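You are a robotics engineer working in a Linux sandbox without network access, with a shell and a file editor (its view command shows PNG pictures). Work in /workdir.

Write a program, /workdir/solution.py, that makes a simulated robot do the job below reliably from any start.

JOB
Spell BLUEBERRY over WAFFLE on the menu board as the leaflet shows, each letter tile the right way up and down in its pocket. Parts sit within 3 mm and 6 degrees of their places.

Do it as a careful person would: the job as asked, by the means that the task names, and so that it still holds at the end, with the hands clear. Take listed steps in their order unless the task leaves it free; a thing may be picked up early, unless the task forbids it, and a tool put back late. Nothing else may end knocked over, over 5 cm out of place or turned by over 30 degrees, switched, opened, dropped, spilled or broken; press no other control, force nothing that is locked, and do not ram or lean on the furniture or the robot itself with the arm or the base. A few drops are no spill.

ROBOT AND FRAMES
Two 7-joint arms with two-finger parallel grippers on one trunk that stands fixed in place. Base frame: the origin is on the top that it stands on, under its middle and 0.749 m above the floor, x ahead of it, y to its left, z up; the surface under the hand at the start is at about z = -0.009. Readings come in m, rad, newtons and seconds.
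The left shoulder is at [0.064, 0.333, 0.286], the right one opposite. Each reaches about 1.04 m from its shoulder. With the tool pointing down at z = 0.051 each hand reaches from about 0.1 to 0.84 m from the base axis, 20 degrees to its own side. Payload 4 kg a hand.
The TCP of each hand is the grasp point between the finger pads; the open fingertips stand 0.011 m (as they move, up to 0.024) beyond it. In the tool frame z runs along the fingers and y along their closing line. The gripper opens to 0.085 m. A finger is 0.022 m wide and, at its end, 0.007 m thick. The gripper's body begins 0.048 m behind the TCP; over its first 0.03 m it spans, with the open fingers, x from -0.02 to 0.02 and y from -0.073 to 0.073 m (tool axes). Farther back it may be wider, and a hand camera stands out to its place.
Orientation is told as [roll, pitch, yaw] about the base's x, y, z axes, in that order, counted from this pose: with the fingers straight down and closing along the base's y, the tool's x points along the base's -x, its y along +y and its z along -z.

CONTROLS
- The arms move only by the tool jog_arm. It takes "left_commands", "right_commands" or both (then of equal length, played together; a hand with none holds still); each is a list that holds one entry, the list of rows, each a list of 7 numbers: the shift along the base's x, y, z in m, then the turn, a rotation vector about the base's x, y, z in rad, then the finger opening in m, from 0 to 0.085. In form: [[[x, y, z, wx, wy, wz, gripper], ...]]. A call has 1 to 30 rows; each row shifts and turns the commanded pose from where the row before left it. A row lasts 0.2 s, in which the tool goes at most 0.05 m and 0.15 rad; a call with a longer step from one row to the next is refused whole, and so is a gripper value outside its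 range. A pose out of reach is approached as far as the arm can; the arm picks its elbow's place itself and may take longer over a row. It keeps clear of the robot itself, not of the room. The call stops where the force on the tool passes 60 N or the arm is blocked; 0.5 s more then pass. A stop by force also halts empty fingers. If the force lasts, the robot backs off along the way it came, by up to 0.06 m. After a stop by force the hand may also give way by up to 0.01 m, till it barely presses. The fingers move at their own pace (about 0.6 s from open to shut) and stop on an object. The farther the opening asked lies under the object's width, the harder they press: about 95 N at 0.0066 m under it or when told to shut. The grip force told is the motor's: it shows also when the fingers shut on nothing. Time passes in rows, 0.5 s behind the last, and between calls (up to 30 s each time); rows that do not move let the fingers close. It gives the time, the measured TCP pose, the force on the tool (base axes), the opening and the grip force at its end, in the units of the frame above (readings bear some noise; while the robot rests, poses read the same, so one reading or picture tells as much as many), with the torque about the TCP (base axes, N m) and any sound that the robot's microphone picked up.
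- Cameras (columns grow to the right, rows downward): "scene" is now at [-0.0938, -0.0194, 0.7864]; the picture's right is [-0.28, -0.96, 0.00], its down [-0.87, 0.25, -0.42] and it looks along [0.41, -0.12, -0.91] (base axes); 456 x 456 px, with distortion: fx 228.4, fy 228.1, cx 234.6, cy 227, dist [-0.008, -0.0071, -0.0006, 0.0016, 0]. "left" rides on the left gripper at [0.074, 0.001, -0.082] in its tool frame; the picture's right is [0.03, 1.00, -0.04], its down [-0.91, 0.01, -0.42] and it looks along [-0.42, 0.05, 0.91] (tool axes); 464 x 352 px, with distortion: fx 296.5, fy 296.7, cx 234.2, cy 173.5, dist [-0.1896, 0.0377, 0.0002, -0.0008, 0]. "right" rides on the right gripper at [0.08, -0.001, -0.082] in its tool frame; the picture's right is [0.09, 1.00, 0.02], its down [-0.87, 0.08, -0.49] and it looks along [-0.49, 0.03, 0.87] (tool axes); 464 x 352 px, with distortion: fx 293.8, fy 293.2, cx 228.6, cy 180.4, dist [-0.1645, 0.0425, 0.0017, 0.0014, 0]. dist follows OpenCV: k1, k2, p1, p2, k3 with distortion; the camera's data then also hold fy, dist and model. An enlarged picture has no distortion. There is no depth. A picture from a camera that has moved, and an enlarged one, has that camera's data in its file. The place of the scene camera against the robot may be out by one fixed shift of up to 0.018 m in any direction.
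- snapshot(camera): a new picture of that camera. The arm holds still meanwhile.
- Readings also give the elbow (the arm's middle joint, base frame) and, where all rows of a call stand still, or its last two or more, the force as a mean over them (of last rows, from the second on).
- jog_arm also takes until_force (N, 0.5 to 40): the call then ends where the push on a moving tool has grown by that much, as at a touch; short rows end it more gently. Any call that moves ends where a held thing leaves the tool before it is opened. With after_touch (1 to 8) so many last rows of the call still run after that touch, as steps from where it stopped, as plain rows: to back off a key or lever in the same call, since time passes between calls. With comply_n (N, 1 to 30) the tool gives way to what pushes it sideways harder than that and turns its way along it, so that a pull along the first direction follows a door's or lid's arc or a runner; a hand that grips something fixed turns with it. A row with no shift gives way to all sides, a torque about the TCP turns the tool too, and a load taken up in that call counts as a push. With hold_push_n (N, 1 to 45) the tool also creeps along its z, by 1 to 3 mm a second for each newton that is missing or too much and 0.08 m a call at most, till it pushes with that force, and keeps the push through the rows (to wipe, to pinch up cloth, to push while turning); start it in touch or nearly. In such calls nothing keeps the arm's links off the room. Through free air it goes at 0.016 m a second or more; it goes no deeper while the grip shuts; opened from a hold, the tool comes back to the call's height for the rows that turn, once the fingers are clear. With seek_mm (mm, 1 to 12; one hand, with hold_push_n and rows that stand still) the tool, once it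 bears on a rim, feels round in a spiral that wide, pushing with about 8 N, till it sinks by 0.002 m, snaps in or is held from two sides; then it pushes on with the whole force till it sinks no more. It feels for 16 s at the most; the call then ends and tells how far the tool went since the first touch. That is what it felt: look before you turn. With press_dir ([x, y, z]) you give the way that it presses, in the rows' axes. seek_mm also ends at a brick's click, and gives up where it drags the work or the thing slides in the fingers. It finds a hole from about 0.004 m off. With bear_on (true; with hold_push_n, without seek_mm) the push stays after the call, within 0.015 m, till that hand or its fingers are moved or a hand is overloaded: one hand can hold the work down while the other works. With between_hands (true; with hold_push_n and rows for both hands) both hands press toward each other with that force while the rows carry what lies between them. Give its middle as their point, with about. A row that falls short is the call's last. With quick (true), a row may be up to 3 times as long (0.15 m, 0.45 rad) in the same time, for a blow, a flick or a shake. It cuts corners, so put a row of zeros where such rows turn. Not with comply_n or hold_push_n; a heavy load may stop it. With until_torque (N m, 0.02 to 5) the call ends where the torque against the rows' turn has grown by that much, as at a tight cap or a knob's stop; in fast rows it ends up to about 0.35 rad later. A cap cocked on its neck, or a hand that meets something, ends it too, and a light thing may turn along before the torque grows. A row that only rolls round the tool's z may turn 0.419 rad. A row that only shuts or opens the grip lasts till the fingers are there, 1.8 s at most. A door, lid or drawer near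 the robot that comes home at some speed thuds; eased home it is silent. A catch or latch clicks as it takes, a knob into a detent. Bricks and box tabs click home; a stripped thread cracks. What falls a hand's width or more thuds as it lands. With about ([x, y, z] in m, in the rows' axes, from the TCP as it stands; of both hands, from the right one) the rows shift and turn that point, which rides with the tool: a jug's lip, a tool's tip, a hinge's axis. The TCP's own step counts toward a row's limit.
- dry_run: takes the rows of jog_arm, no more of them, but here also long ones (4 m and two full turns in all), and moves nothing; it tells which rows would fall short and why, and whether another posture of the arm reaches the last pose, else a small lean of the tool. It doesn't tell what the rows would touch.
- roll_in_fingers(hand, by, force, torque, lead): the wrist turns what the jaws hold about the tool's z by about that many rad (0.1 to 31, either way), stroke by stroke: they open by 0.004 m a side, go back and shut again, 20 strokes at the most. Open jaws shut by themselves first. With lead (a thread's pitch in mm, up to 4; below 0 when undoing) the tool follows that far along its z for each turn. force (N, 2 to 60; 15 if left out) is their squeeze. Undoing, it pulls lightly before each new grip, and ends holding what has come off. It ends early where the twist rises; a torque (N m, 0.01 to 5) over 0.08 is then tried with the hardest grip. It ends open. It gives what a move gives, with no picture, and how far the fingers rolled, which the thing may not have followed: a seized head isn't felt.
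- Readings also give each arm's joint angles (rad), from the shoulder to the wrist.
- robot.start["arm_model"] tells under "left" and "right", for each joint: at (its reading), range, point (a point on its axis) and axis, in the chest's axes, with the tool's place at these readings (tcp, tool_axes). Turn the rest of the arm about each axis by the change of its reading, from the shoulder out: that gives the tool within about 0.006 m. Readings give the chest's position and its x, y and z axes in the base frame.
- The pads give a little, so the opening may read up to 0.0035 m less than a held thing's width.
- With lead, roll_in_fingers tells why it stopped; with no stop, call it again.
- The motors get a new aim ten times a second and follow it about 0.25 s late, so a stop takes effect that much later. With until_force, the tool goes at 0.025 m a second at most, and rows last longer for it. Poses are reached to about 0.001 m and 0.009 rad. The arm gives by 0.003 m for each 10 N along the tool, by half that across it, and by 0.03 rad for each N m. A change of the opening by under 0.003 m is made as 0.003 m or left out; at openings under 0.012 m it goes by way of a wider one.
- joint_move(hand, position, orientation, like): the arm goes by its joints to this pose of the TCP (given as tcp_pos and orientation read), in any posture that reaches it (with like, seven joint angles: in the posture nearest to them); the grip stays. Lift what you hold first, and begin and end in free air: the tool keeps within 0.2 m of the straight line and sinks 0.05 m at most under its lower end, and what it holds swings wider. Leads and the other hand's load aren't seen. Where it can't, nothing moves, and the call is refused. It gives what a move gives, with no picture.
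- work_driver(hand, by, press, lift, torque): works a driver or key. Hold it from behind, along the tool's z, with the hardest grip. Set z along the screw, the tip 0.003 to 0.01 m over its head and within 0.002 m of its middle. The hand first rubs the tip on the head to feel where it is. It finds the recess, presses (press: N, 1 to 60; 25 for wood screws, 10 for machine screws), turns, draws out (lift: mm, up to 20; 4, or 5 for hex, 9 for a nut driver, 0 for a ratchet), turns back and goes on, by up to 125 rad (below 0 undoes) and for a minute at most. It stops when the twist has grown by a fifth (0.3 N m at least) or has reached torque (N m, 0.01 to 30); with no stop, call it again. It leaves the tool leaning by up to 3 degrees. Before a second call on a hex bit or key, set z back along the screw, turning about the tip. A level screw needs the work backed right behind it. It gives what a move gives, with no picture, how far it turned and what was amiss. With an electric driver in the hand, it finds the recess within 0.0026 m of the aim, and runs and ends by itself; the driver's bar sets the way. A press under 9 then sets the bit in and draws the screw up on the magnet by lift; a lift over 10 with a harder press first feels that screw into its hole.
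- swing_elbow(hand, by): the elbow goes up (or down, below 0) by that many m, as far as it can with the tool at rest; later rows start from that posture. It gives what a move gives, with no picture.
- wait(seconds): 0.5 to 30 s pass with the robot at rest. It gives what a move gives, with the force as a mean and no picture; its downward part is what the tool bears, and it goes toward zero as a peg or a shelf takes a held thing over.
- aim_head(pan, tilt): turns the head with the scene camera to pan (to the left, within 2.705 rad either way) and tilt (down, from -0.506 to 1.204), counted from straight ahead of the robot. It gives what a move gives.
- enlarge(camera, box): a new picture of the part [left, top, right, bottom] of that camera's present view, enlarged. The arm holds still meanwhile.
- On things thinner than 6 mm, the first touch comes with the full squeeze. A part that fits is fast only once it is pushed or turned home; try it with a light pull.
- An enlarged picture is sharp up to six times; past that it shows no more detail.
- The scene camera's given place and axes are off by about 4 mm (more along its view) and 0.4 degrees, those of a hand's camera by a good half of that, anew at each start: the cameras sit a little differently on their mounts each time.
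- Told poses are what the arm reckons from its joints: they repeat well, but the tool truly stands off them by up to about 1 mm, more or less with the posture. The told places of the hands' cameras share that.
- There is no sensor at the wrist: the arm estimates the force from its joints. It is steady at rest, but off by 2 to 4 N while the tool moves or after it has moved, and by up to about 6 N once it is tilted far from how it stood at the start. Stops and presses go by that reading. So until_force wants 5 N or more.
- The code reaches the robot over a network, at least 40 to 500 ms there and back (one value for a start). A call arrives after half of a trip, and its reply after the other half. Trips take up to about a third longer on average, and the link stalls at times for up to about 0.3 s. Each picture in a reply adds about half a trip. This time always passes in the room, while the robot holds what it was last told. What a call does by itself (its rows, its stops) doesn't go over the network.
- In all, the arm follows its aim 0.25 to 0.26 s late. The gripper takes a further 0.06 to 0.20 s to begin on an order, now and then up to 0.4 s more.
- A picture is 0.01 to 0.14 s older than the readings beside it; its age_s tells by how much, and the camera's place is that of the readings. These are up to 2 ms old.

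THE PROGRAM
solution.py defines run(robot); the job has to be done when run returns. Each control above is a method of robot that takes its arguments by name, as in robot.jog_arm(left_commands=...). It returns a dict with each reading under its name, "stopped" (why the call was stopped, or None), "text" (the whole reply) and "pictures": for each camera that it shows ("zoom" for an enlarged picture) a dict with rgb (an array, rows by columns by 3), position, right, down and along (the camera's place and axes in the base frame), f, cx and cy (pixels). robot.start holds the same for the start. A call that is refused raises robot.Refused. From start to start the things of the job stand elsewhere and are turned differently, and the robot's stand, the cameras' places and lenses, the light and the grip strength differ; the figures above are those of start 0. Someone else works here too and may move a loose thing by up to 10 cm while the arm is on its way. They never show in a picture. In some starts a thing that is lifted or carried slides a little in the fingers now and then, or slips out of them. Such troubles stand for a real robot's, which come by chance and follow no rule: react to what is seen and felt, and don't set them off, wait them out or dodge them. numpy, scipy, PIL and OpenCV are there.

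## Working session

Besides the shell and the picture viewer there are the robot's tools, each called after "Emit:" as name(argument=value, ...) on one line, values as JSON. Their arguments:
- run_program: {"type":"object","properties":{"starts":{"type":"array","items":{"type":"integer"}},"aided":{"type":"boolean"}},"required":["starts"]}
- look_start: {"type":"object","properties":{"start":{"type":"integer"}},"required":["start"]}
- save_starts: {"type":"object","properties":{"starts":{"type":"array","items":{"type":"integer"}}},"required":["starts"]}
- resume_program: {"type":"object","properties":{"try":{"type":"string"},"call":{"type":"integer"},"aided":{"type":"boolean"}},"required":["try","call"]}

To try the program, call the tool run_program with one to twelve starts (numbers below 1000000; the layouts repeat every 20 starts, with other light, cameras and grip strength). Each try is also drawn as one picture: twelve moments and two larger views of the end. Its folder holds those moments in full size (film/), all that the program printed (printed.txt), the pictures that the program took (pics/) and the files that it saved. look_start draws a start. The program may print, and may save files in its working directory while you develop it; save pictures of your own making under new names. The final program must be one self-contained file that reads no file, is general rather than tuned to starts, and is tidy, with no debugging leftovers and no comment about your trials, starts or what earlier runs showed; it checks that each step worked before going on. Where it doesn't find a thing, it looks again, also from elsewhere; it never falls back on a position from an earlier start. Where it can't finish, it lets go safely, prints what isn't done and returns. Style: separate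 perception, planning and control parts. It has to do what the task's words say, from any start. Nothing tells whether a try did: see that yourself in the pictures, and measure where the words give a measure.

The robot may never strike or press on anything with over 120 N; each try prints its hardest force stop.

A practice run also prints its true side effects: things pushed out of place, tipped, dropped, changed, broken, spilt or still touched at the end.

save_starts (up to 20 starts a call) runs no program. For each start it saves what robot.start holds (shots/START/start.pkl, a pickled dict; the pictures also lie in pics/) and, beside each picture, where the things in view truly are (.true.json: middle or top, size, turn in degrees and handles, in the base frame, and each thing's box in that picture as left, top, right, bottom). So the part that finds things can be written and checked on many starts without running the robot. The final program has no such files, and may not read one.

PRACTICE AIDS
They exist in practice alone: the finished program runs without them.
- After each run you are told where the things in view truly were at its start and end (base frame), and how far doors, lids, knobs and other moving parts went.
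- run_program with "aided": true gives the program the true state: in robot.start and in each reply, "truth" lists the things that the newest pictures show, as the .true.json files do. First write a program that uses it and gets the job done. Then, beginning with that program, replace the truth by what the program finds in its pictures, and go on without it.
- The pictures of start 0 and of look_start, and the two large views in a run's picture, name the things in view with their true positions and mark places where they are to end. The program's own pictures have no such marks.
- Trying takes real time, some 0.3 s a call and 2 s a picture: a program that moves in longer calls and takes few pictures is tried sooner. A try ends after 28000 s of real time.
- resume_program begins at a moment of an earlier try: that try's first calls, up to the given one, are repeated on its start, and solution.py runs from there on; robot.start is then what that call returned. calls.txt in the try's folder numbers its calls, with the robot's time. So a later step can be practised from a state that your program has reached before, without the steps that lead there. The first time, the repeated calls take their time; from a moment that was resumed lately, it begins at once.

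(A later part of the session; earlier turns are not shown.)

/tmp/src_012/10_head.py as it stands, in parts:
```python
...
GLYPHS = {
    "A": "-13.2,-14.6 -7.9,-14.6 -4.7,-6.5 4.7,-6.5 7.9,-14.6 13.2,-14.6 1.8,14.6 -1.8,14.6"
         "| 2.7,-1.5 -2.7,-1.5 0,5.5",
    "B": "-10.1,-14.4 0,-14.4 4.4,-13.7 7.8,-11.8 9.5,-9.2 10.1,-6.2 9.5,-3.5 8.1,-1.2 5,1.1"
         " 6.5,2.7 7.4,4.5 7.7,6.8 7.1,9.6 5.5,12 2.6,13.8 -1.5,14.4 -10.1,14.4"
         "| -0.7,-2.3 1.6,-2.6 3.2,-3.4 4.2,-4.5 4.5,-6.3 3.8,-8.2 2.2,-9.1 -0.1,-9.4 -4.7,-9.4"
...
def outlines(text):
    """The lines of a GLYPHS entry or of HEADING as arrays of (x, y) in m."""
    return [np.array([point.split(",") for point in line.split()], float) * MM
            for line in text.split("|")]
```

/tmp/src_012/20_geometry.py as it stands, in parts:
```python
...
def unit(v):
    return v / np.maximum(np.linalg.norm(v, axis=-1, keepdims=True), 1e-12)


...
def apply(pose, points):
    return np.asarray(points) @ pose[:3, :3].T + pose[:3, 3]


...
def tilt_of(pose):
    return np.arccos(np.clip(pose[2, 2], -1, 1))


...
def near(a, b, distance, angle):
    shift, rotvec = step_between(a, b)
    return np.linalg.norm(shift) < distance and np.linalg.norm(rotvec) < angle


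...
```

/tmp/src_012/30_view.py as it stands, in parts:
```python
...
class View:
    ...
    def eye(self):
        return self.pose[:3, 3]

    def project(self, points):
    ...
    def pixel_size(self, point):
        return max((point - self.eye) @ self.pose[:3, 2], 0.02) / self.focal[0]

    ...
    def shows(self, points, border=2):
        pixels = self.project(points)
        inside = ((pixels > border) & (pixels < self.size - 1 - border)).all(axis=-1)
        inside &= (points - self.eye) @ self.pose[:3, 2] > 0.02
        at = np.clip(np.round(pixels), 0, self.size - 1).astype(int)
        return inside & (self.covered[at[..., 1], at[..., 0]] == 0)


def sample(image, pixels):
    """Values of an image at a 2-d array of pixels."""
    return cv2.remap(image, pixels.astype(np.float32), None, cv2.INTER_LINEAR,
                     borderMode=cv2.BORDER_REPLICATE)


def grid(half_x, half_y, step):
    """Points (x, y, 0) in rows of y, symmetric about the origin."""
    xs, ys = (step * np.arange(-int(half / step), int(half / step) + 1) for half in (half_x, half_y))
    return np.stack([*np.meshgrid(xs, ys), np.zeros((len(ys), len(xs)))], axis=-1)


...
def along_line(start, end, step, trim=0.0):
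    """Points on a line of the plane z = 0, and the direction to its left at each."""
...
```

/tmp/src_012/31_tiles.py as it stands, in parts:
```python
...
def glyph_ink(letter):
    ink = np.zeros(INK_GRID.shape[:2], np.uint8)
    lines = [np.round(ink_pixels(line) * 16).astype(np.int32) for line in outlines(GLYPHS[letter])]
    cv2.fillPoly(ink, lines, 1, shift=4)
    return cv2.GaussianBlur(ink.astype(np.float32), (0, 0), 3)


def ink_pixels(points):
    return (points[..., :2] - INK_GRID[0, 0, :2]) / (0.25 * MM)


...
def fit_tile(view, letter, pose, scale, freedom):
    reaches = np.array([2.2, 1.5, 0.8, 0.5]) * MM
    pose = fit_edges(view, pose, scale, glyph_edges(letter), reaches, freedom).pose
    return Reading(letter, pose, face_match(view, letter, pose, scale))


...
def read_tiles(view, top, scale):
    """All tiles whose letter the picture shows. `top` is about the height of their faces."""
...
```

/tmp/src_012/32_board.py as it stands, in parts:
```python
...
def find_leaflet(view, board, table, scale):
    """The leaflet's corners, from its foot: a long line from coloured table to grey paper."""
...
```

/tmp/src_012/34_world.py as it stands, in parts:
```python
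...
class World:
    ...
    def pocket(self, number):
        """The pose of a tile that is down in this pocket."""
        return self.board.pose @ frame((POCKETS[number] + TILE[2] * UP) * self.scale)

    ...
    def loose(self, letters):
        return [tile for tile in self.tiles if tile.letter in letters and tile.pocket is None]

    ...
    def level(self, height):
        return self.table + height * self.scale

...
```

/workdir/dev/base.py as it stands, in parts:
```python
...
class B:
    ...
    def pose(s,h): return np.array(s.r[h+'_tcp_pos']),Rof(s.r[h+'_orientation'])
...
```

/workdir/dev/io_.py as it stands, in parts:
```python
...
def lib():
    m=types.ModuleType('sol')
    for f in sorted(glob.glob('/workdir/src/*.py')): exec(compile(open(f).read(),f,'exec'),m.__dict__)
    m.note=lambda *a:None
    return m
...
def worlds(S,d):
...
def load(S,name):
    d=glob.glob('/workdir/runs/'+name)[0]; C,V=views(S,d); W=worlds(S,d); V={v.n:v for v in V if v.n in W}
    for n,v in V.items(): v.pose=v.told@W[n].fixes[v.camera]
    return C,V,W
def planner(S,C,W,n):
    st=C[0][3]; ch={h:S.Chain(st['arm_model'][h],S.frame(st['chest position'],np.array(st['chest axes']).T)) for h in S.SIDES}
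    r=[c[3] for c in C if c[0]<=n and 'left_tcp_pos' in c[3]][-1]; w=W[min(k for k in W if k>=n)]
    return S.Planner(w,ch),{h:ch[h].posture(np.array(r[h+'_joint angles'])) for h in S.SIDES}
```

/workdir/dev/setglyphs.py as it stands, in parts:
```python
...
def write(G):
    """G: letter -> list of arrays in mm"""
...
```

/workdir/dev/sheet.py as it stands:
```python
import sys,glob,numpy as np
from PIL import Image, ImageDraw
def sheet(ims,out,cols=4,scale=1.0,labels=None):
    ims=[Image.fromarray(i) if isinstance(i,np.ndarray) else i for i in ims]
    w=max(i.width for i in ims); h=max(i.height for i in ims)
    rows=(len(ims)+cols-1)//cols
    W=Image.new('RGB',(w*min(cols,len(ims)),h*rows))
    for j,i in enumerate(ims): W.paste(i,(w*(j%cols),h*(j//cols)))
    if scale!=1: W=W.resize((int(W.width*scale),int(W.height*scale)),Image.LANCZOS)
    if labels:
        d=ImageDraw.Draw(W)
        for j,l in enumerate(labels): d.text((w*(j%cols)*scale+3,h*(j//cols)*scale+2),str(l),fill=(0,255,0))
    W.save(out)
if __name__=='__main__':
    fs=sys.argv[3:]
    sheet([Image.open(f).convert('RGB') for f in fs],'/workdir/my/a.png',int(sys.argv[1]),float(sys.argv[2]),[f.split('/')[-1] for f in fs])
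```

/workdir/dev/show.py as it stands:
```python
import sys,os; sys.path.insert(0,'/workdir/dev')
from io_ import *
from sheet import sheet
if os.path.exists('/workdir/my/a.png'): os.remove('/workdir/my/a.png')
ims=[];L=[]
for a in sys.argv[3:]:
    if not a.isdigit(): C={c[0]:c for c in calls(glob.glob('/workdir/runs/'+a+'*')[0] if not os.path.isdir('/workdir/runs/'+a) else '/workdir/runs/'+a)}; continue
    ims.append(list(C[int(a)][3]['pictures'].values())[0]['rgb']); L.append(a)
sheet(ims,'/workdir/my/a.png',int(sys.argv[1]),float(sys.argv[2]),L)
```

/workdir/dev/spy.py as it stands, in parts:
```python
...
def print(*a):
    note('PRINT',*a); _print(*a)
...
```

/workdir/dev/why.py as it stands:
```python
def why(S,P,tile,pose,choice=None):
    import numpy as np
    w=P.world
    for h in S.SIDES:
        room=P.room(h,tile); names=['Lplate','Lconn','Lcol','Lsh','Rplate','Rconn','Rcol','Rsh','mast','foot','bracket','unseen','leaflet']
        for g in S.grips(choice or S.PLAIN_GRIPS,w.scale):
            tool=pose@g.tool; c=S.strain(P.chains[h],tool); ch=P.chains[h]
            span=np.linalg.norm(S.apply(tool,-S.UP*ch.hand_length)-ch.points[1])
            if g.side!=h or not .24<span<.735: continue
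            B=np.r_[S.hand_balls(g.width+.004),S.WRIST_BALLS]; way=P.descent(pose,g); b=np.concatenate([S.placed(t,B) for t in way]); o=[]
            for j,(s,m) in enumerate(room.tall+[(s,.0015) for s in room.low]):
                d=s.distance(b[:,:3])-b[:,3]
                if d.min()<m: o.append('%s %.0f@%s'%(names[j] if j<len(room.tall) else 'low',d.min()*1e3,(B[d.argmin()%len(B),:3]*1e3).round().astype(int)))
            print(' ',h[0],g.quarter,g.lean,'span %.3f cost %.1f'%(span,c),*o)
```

```bash
cd /workdir && cat dev/setglyphs.py && cat > dev/glyph2.py <<'EOF'
import sys; sys.path.insert(0,'/workdir/dev')
from io_ import *
S=lib(); G=S.grid(.02,.024,.0001); acc={l:[] for l in S.GLYPHS}
for name in ['012_start100','012_start101','012_start104','012_start115','012_start117','012_start118','012_start119','011_start2','011_start3']:
    C,V,W=load(S,name)
    for n,v in V.items():
        w=W[n]
        if w.doubt or v.camera=='scene': continue
        for t in w.tiles:
            p=t.pose[:3,3]
            if v.pixel_size(p)<.0007 and S.unit(v.eye-p)[2]>.8 and v.shows(S.apply(t.pose,S.FACE_GRID*w.scale),5).all() and v.r[v.camera+'_finger_force']<5:
                r=S.fit_tile(v,t.letter,t.pose,w.scale,S.LYING)
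                if r.match<.9: continue
                im=S.sample(v.grey,v.project(S.apply(r.pose,G*w.scale))); ink=S.sample(S.glyph_ink(t.letter),S.ink_pixels(G)); face=(abs(G[...,0])<.014)&(abs(G[...,1])<.018)
                a,b=np.median(im[ink>.9]),np.median(im[(ink<.05)&face])
                if np.std(im[(ink<.02)&face])<.09*(b-a): acc[t.letter].append(((im-a)/(b-a)).astype(np.float16))
print({l:len(a) for l,a in acc.items()})
pickle.dump({l:np.mean(np.array(a,np.float32),0) for l,a in acc.items() if a},open('/tmp/glyph_avg.pkl','wb'))
EOF
python3 dev/glyph2.py; cat > dev/glyph3.py <<'EOF'
import sys; sys.path.insert(0,'/workdir/dev')
from io_ import *
S=lib(); A=pickle.load(open('/tmp/glyph_avg.pkl','rb')); G=S.grid(.02,.024,.0001); px=lambda p:(p[...,:2]-G[0,0,:2])/.0001; ims=[]; out={}
for l,im in A.items():
    lines=S.outlines(S.GLYPHS[l]); old=[x.copy() for x in lines]
    for it in range(3):
      for line in lines:
        M=[];b=[]; N=len(line)
        for i in range(N):
            a,c=line[i],line[(i+1)%N]; L=np.linalg.norm(c-a); P,D=S.along_line(a,c,.0003,min(.0012,.3*L))
            for p,d in zip(P[:,:2],D[:,:2]):
                s=np.arange(-10,11)*.0001; pr=S.sample(im,px(p+s[:,None]*d)[None])[0]
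                k=np.nonzero((pr[:-1]>.5)&(pr[1:]<=.5))[0]
                if len(k) and pr[0]>.75 and pr[-1]<.25:
                    k=k[0]; t=np.linalg.norm(p-a)/L; row=np.zeros((N,2)); row[i]=d*(1-t); row[(i+1)%N]=d*t; M.append(row.ravel()); b.append(s[k]+.0001*(pr[k]-.5)/(pr[k]-pr[k+1])-.00008)
        M=np.array(M); line+=np.linalg.solve(M.T@M+.3*np.eye(2*N),M.T@b).reshape(N,2)
    out[l]=lines; c=cv2.cvtColor(np.clip(im*180+50,0,255).astype(np.uint8),8)
    cv2.polylines(c,[px(x).round().astype(np.int32) for x in old],True,(0,0,255)); cv2.polylines(c,[px(x).round().astype(np.int32) for x in lines],True,(0,255,0)); cv2.rectangle(c,(40,40),(360,440),(255,0,0)); ims.append(c[::-1])
    print(l,(lines[0].min(0)*1e3).round(2),(lines[0].max(0)*1e3).round(2))
while len(ims)%6: ims.append(ims[0]*0)
cv2.imwrite('/workdir/my/a.png',cv2.resize(np.vstack([np.hstack(ims[i:i+6]) for i in range(0,len(ims),6)]),None,fx=.65,fy=.65,interpolation=cv2.INTER_AREA)); pickle.dump(out,open('/tmp/glyph_new.pkl','wb'))
EOF
python3 dev/glyph3.py
```

```text
import re,textwrap,numpy as np
def write(G):
    """G: letter -> list of arrays in mm"""
    out='GLYPHS = {\n'
    f=lambda v:('%.1f'%v).rstrip('0').rstrip('.').replace('-0','0') if abs(v)<.05 else ('%.1f'%v).removesuffix('.0')
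    for l in sorted(G):
        lines=[]
        for j,line in enumerate(G[l]):
            t=textwrap.wrap(' '.join('%s,%s'%(f(x) or '0',f(y) or '0') for x,y in line),86,break_on_hyphens=False)
            lines+=[('| ' if j else '')+t[0]]+[' '+u for u in t[1:]]
        out+='    "%s": '%l+'\n         '.join('"%s"'%u for u in lines)+',\n'
    s=open('/workdir/src/10_head.py').read()
    open('/workdir/src/10_head.py','w').write(re.sub(r'GLYPHS = \{\n.*?\n\}\n',lambda m:out+'}\n',s,flags=re.S))
{'A': 27, 'B': 58, 'E': 73, 'F': 38, 'K': 5, 'L': 39, 'P': 10, 'R': 61, 'T': 4, 'U': 18, 'W': 25, 'Y': 23}
A [-13.1  -14.62] [13.19 14.49]
B [-10.15 -14.44] [10.14 14.41]
E [ -8.75 -14.46] [ 8.73 14.47]
F [ -8.11 -14.44] [ 8.16 14.45]
K [-13.08 -14.44] [12.91 14.44]
L [ -8.92 -14.42] [ 8.97 14.47]
P [ -9.4  -14.57] [ 9.49 14.47]
R [-11.59 -14.5 ] [11.65 14.45]
T [-12.28 -14.53] [12.26 14.42]
U [-12.52 -14.58] [12.54 14.64]
W [-13.19 -14.35] [13.17 14.74]
Y [-13.2  -14.44] [13.11 14.5 ]
```

View /workdir/my/a.png

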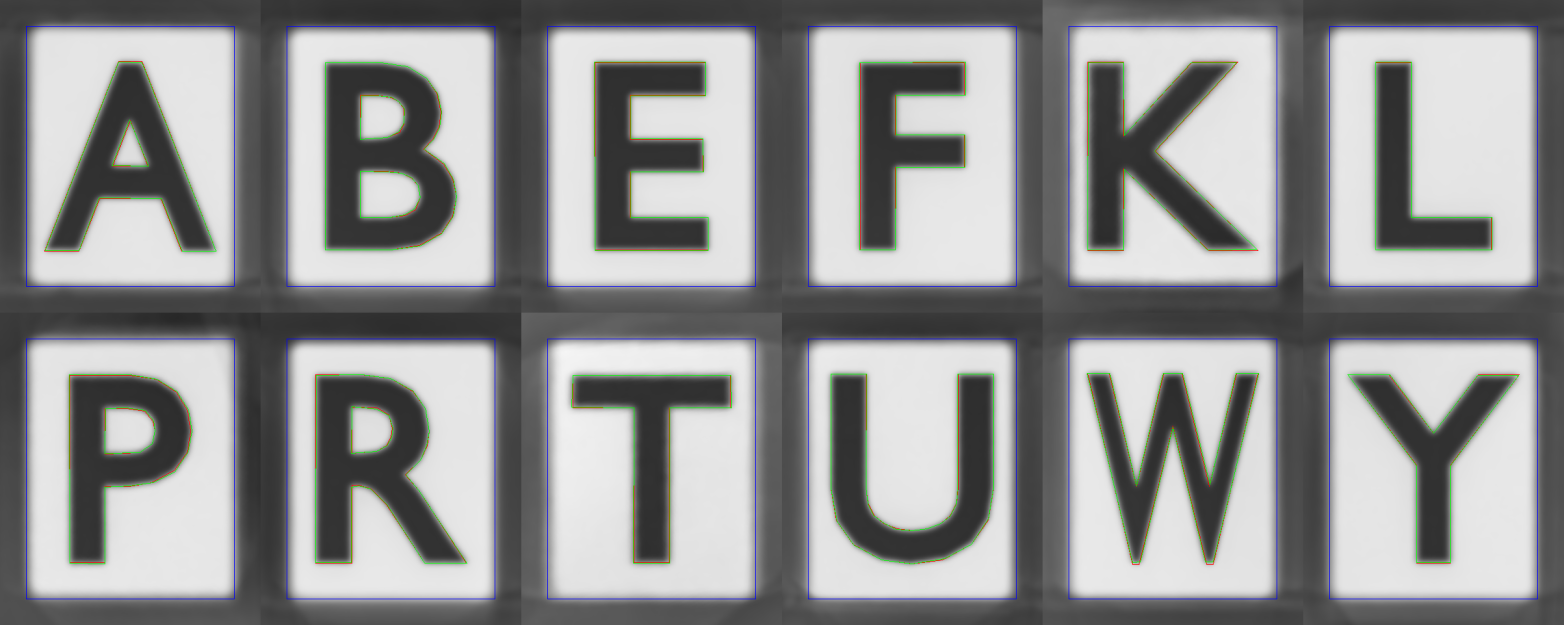

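```bash
cd /workdir && python3 - <<'EOF'
import sys,pickle; sys.path.insert(0,'dev')
import setglyphs
G=pickle.load(open('/tmp/glyph_new.pkl','rb')); setglyphs.write({l:[x*1e3 for x in v] for l,v in G.items()})
EOF
cat > dev/glyph4.py <<'EOF'
import sys,os; sys.path.insert(0,'/workdir/dev')
from io_ import *
S=lib(); acc={l:[] for l in S.GLYPHS}
for name in ['012_start100','012_start101','012_start104','012_start115','012_start117','012_start118','012_start119']:
    C,V,W=load(S,name); o=[]
    for n,v in V.items():
        w=W[n]
        if w.doubt or v.camera=='scene': continue
        for t in w.tiles:
            p=t.pose[:3,3]
            if v.pixel_size(p)<.00055 and S.unit(v.eye-p)[2]>.75 and v.shows(S.apply(t.pose,S.FACE_GRID*w.scale),5).all() and v.r[v.camera+'_finger_force']<5:
                r=S.fit_tile(v,t.letter,t.pose,w.scale,S.LEVEL)
                if r.match>.85: acc[t.letter].append((r.pose[2,3]-p[2])*1e3); o.append(acc[t.letter][-1])
    print(name,'%.2f %.2f'%(np.mean(o),np.std(o)))
print({l:'%d %.2f %.2f'%(len(a),np.mean(a),np.std(a)) for l,a in acc.items() if a})
EOF
python3 dev/glyph4.py; grep "MOVE\|new tile" runs/012_start114/log.txt | awk '/MOVE/{m=1} m' | awk '/MOVE/{printf "\n%s %s %s q%s %s: ",$3,$4,$5,$6,$7} /new/{printf "%s%s %s %s t%s; ",$4,$5,$6,$7,$9}' | head -36 | cut -c1-150; python3 dev/show.py 4 0.75 012_start114 166 171 186 202 540 573 861 936
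```

```text
012_start100 0.69 0.61
012_start101 0.14 0.59
012_start104 -0.36 0.61
012_start115 0.06 0.69
012_start117 -0.15 0.72
012_start118 -0.04 0.78
012_start119 -0.26 0.61
{'A': '17 -0.02 0.70', 'B': '42 0.25 0.60', 'E': '59 -0.14 0.78', 'F': '30 0.00 0.78', 'K': '1 2.05 0.00', 'L': '31 -0.14 0.65', 'P': '6 0.20 0.13', 'R': '53 0.05 0.76', 'T': '2 -0.11 0.02', 'U': '17 0.11 0.70', 'W': '16 0.01 0.68', 'Y': '12 0.07 0.53'}

0 B left q0 0: B[0.318 0.497 0.0265] t0; 
1 L left q2 12: L[0.321 0.457 0.0265] t0; 
2 U left q2 12: U[0.324 0.417 0.0265] t8.54e-07; 
3 E right q0 24: E[0.329 0.373 0.0265] t1.48e-06; 
0 B left q0 0: B[0.32 0.492 0.0265] t0; 
0 B left q0 0: B[0.317 0.493 0.0265] t0; 
0 B left q0 0: B[0.317 0.493 0.0265] t8.54e-07; 
0 B left q0 0: B[0.317 0.493 0.0265] t8.54e-07; 
0 B left q0 0: B[0.317 0.493 0.0265] t1.48e-06; 
0 B left q0 0: B[0.317 0.496 0.0265] t0; 
0 B left q0 0: B[0.316 0.494 0.0265] t0; 
0 B left q0 0: B[0.317 0.495 0.0265] t1.21e-06; 
0 B left q0 0: B[0.32 0.494 0.0265] t8.54e-07; 
3 E right q0 24: 
4 B left q2 0: B[0.328 0.337 0.0265] t0; 
5 E left q0 12: E[0.331 0.298 0.0265] t0; 
6 R right q0 0: R[0.333 0.252 0.0265] t1.21e-06; 
4 B right q0 12: B[0.162 0.18 0.0103] t1.21e-06; 
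2 U left q2 12: U[0.463 0.705 0.0103] t0; 
1 L left q0 0: 
None R right q0 0: 
2 U left q2 12: U[0.324 0.411 0.0265] t1.21e-06; 
4 B right q0 12: B[0.33 0.331 0.0265] t1.21e-06; 
7 R left q0 0: R[0.336 0.214 0.0265] t1.21e-06; 
8 Y left q0 0: Y[0.338 0.172 0.0233] t0.00167; 
8 Y right q0 0: 
9 W right q0 24: W[0.249 0.427 0.0265] t0; 
1 L left q2 12: L[0.101 0.6 0.0103] t0; 
1 L left q2 12: E[0.316 0.493 0.0265] t8.54e-07; B[0.316 0.491 0.0265] t1.71e-06; L[0.101 0.6 0.0103] t1.21e-06; 
1 L left q2 24: L[0.101 0.6 0.0103] t0; 
None L left q3 12: L[0.463 0.709 0.0103] t1.21e-06; 
1 L left q0 12: L[0.463 0.71 0.0103] t8.54e-07; 
1 L left q0 12: L[0.464 0.711 0.0103] t1.21e-06; 
None L left q3 -24: L[0.162 0.241 0.0103] t0; 
None L right q1 24: L[0.162 0.241 0.0103] t0; Traceback (most recent call last):
  File "/workdir/dev/show.py", line 8, in <module>
    ims.append(list(C[int(a)][3]['pictures'].values())[0]['rgb']); L.append(a)
               ~~~~~~~~~~~~~~~~~~~~~~~~~~~~~~~~~~~~~~~^^^
IndexError: list index out of range
```

```bash
cd /workdir && grep -A9 "MOVE 1 L left 0 0" runs/012_start114/log.txt | grep "snapshot\|tiles" | head -3; python3 dev/show.py 4 0.8 012_start114 573 578 1011 012_start100 319 012_start101 216 012_start104 147 012_start115 127 132 351 012_start117 292
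```

```text
  #421 snapshot t {'camera': 'left'}  
. tiles BEL gone 
  #422 snapshot t {'camera': 'left'}  
```

View /workdir/my/a.png

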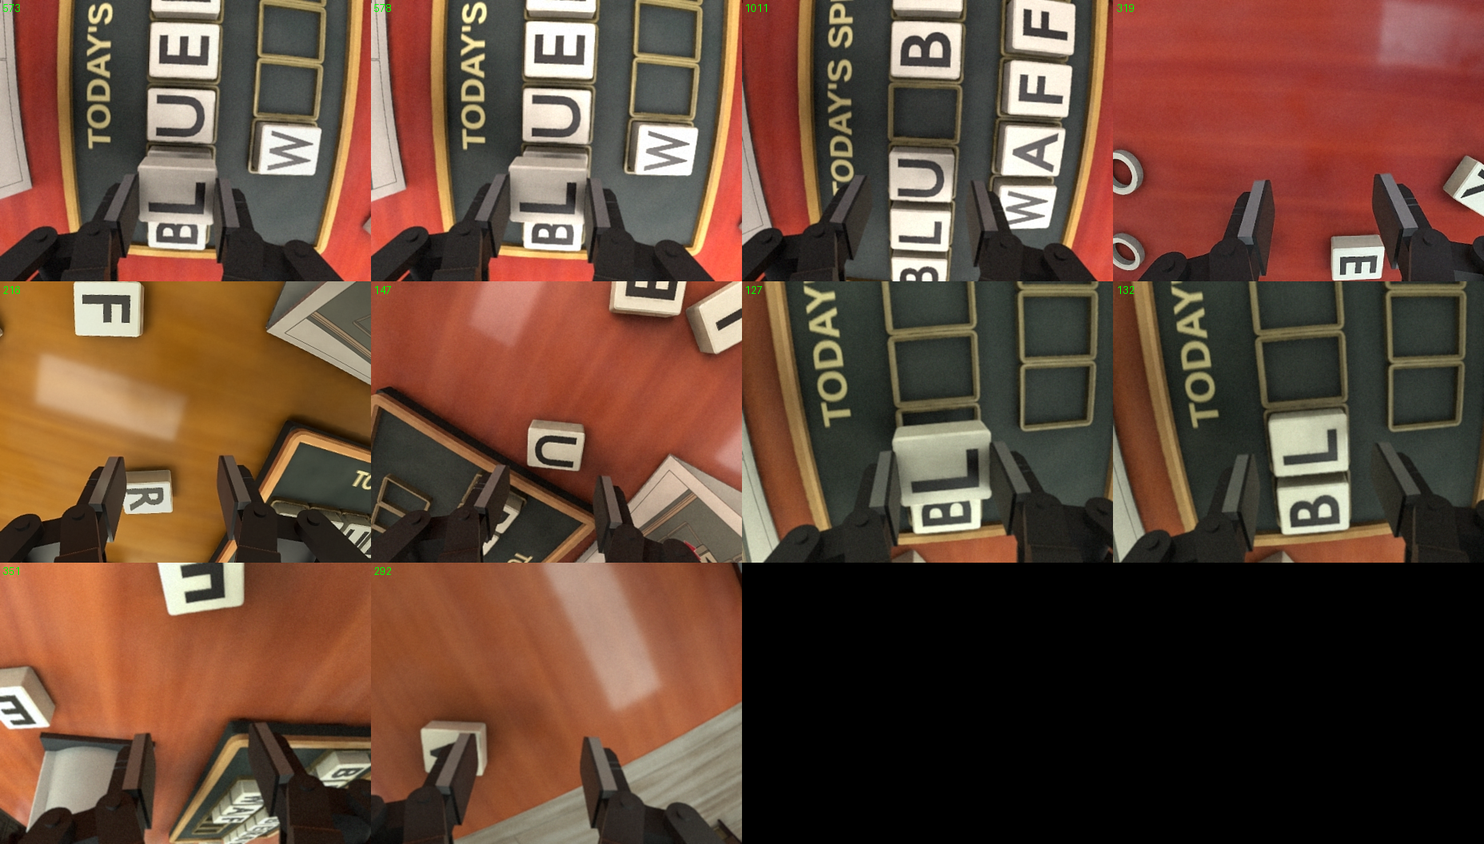

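```bash
cd /workdir && cat > /tmp/t.py <<'EOF'
import sys,time,itertools,copy; sys.path.insert(0,'/workdir/dev')
from io_ import *
from why import why
S=lib(); C,V,W=load(S,'012_start114')
for n,v in V.items():
    w=W[n]
    if 400<n<540 and v.shows(w.pocket(1)[None,:3,3],20).all():
        f=S.fit_tile(v,'L',w.pocket(1),w.scale,S.LYING); f=S.fit_tile(v,'L',f.pose,w.scale,S.LYING)
        print(n,'map',[(t.pose[:2,3].round(3).tolist(),t.pocket) for t in w.tiles if t.letter=='L'],'fit %.2f'%f.match,[(r.letter,round(r.match,2),round(r.pose[2,3]*1e3-w.pocket(1)[2,3]*1e3,1),round(float(S.tilt_of(r.pose)),2)) for r in S.read_tiles(v,w.level(.026),w.scale) if S.near(r.pose,w.pocket(1),.02,9)])
C,V,W=load(S,'012_start100'); P,post=planner(S,C,W,117); w=P.world; t=w.loose('U')[0]; print(t.pose[:3,3]); why(S,P,t,t.pose,((0,24,45,-24,-45),(10,),(0,)))
from scipy.spatial import HalfspaceIntersection
print(np.unique(HalfspaceIntersection(w.leaflet.planes,np.array([.62,-.24,.05])).intersections.round(3),axis=0))
print([c[0] for c in C if c[1]=='enlarge'])
EOF
python3 /tmp/t.py | cut -c1-170
```

```text
403 map [([0.101, 0.599], None), ([0.323, 0.455], 1)] fit -0.30 [('L', 0.98, np.float64(-1.2), 0.0)]
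410 map [([0.101, 0.599], None), ([0.322, 0.45], None)] fit -0.16 []
421 map [([0.101, 0.599], None), ([0.322, 0.45], None)] fit 0.13 [('L', 0.98, np.float64(-1.2), 0.0)]
422 map [([0.101, 0.599], None), ([0.322, 0.45], 1)] fit 0.97 [('L', 0.98, np.float64(-1.4), 0.0)]
444 map [([0.101, 0.599], None), ([0.323, 0.449], 1)] fit 0.60 []
449 map [([0.101, 0.599], None), ([0.322, 0.449], 1)] fit 0.98 [('L', 0.98, np.float64(-0.6), 0.0)]
517 map [([0.101, 0.599], None), ([0.322, 0.449], 1)] fit 0.98 [('L', 0.98, np.float64(0.2), 0.0)]
524 map [([0.101, 0.599], None), ([0.323, 0.45], 1)] fit 0.04 [('L', 0.98, np.float64(0.2), 0.0)]
539 map [([0.325, 0.452], None)] fit -0.06 []
[0.5312 0.0343 0.0078]
  l 0 0 span 0.562 cost 0.0 leaflet -18@[ -7 -25  13]
  l 0 24 span 0.670 cost 0.2 leaflet -36@[   0    0 -160]
  l 0 -24 span 0.462 cost 0.0 leaflet -19@[ -7 -25  19]
  l 0 -45 span 0.402 cost 1.3 leaflet -18@[-11 -28  23] low -2@[ 78   0 -82]
  l 1 0 span 0.562 cost 0.0 leaflet -28@[  0 -33 -32]
  l 1 24 span 0.494 cost 0.0 leaflet -25@[  7 -21  14]
  l 1 45 span 0.465 cost 0.0 leaflet -25@[  7 -21  20]
  l 1 -24 span 0.647 cost 0.0 leaflet -30@[  0 -33 -32]
  l 1 -45 span 0.720 cost inf leaflet -40@[  0 -52 -85]
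  l 2 0 span 0.562 cost 0.0 leaflet -32@[ 78   0 -82]
  l 2 24 span 0.462 cost 0.0 leaflet -19@[ 7 25 19]
  l 2 45 span 0.402 cost 2.2 leaflet -18@[11 28 23]
  l 2 -24 span 0.670 cost 0.1 leaflet -62@[  50   30 -158]
  l 3 0 span 0.562 cost 0.0 leaflet -28@[  0  33 -32]
  l 3 24 span 0.647 cost 0.0 leaflet -30@[  0  33 -32]
  l 3 45 span 0.720 cost inf leaflet -40@[  0  52 -85]
  l 3 -24 span 0.494 cost 0.0 leaflet -25@[-7 21 14]
  l 3 -45 span 0.465 cost 0.0 leaflet -25@[-7 21 20]
  r 0 0 span 0.602 cost 0.0 leaflet -18@[ -7 -25  13]
  r 0 24 span 0.712 cost 1.8 leaflet -36@[   0    0 -160]
  r 0 -24 span 0.498 cost 0.0 leaflet -19@[ -7 -25  19]
  r 0 -45 span 0.434 cost 1.2 leaflet -18@[-11 -28  23] low -2@[ 78   0 -82]
  r 1 0 span 0.602 cost 0.0 leaflet -28@[  0 -33 -32]
  r 1 24 span 0.683 cost 0.3 leaflet -25@[  7 -21  14]
  r 1 -24 span 0.538 cost 0.0 leaflet -30@[  0 -33 -32]
  r 1 -45 span 0.510 cost 0.0 leaflet -40@[  0 -52 -85]
  r 2 0 span 0.602 cost 0.0 leaflet -32@[ 78   0 -82]
  r 2 24 span 0.498 cost 0.0 leaflet -19@[ 7 25 19]
  r 2 45 span 0.434 cost 1.4 leaflet -18@[11 28 23]
  r 2 -24 span 0.712 cost 1.7 leaflet -62@[  50   30 -158]
  r 3 0 span 0.602 cost 0.0 leaflet -28@[  0  33 -32]
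  r 3 24 span 0.538 cost 0.0 leaflet -30@[  0  33 -32]
  r 3 45 span 0.510 cost 0.0 leaflet -40@[  0  52 -85]
  r 3 -24 span 0.683 cost 0.3 leaflet -25@[-7 21 14]
[[ 0.49  -0.461 -0.009]
 [ 0.516  0.054 -0.009]
 [ 0.675 -0.471  0.318]
 [ 0.702  0.045  0.318]
 [ 0.727 -0.473 -0.009]
 [ 0.753  0.042 -0.009]]
[10, 12, 14, 15, 16, 17, 18, 19, 20, 81]
```

```bash
cd /workdir && sed -n '/#539 /,/#542 /p' runs/012_start114/log.txt | cut -c1-120 | grep -v "^. off"; cat > /tmp/t.py <<'EOF'
import sys,time,itertools,copy,os; sys.path.insert(0,'/workdir/dev')
from io_ import *
from sheet import sheet
S=lib(); ims=[];L=[]
print([(t.letter,t.pose[:3,3].round(4).tolist(),t.pocket) for t in worlds(S,'runs/012_start114')[539].tiles if t.letter=='L'])
for d in sorted(glob.glob('runs/01[12]*')):
    name=os.path.basename(d); C,V,W=load(S,name); ns=[c[0] for c in C if c[1]=='enlarge' and c[0]<110]; n=ns[-1]; v=V[n]; w=W[n]
    p=S.find_leaflet(v,w.board.pose,w.table,w.scale); im=v.rgb.astype(np.uint8).copy()
    if p is not None:
        q=v.project(p).astype(int)
        for i,j in((0,1),(1,2),(0,3),(1,4),(3,4),(4,5)): cv2.line(im,q[i],q[j],(0,255,0),1)
    print(name,None if p is None else round(np.linalg.norm(p[3]-p[0]),3),round(w.scale,3)); ims.append(im[:im.shape[0]*3//4]); L.append(name)
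sheet(ims,'my/a.png',4,.85,L)
EOF
python3 /tmp/t.py
```

```text
  #539 snapshot t {'camera': 'left'}  
. held match 0.875 [0.1 -0.6 -0.3 42.2 -19.3 -13.3]
. board fit 276 0.917
. board [-0.465 -0.583 0.0] -86.1
. tiles BUWE gone 
  #540 jog_arm t1124.5  l n3 [0.3183,0.4547,0.0607] [0.0,0.208,1.641] q[-1.1,0.6,-0.6,2.3,0.2,0.5,1.8] F[-2.1,-0.4,18.8]
  #541 jog_arm t1126.1 {'until_force': 18} l n7 [0.3184,0.4545,0.0609] [-0.001,0.206,1.641] q[-1.1,0.6,-0.6,2.3,0.2,0.5,
. seat [0.2 -0.2 17.4 3.6 -0.8 0.8]
  #542 jog_arm t1143.2 {'hold_push_n': 12, 'seek_mm': 3, 'press_dir': [0, 0, -1]} l n3 [0.3215,0.4551,0.0609] [0.0,0.204
[('L', [0.3246, 0.4524, 0.0147], None)]
011_start15 0.432 1.079
011_start2 None 0.965
011_start3 0.394 0.95
011_start5 0.412 1.049
012_start100 0.516 0.945
012_start101 0.442 0.958
012_start104 None 1.071
012_start114 0.424 1.013
012_start115 0.432 1.077
012_start117 0.454 1.034
012_start118 0.41 1.0
012_start119 0.412 0.945
```

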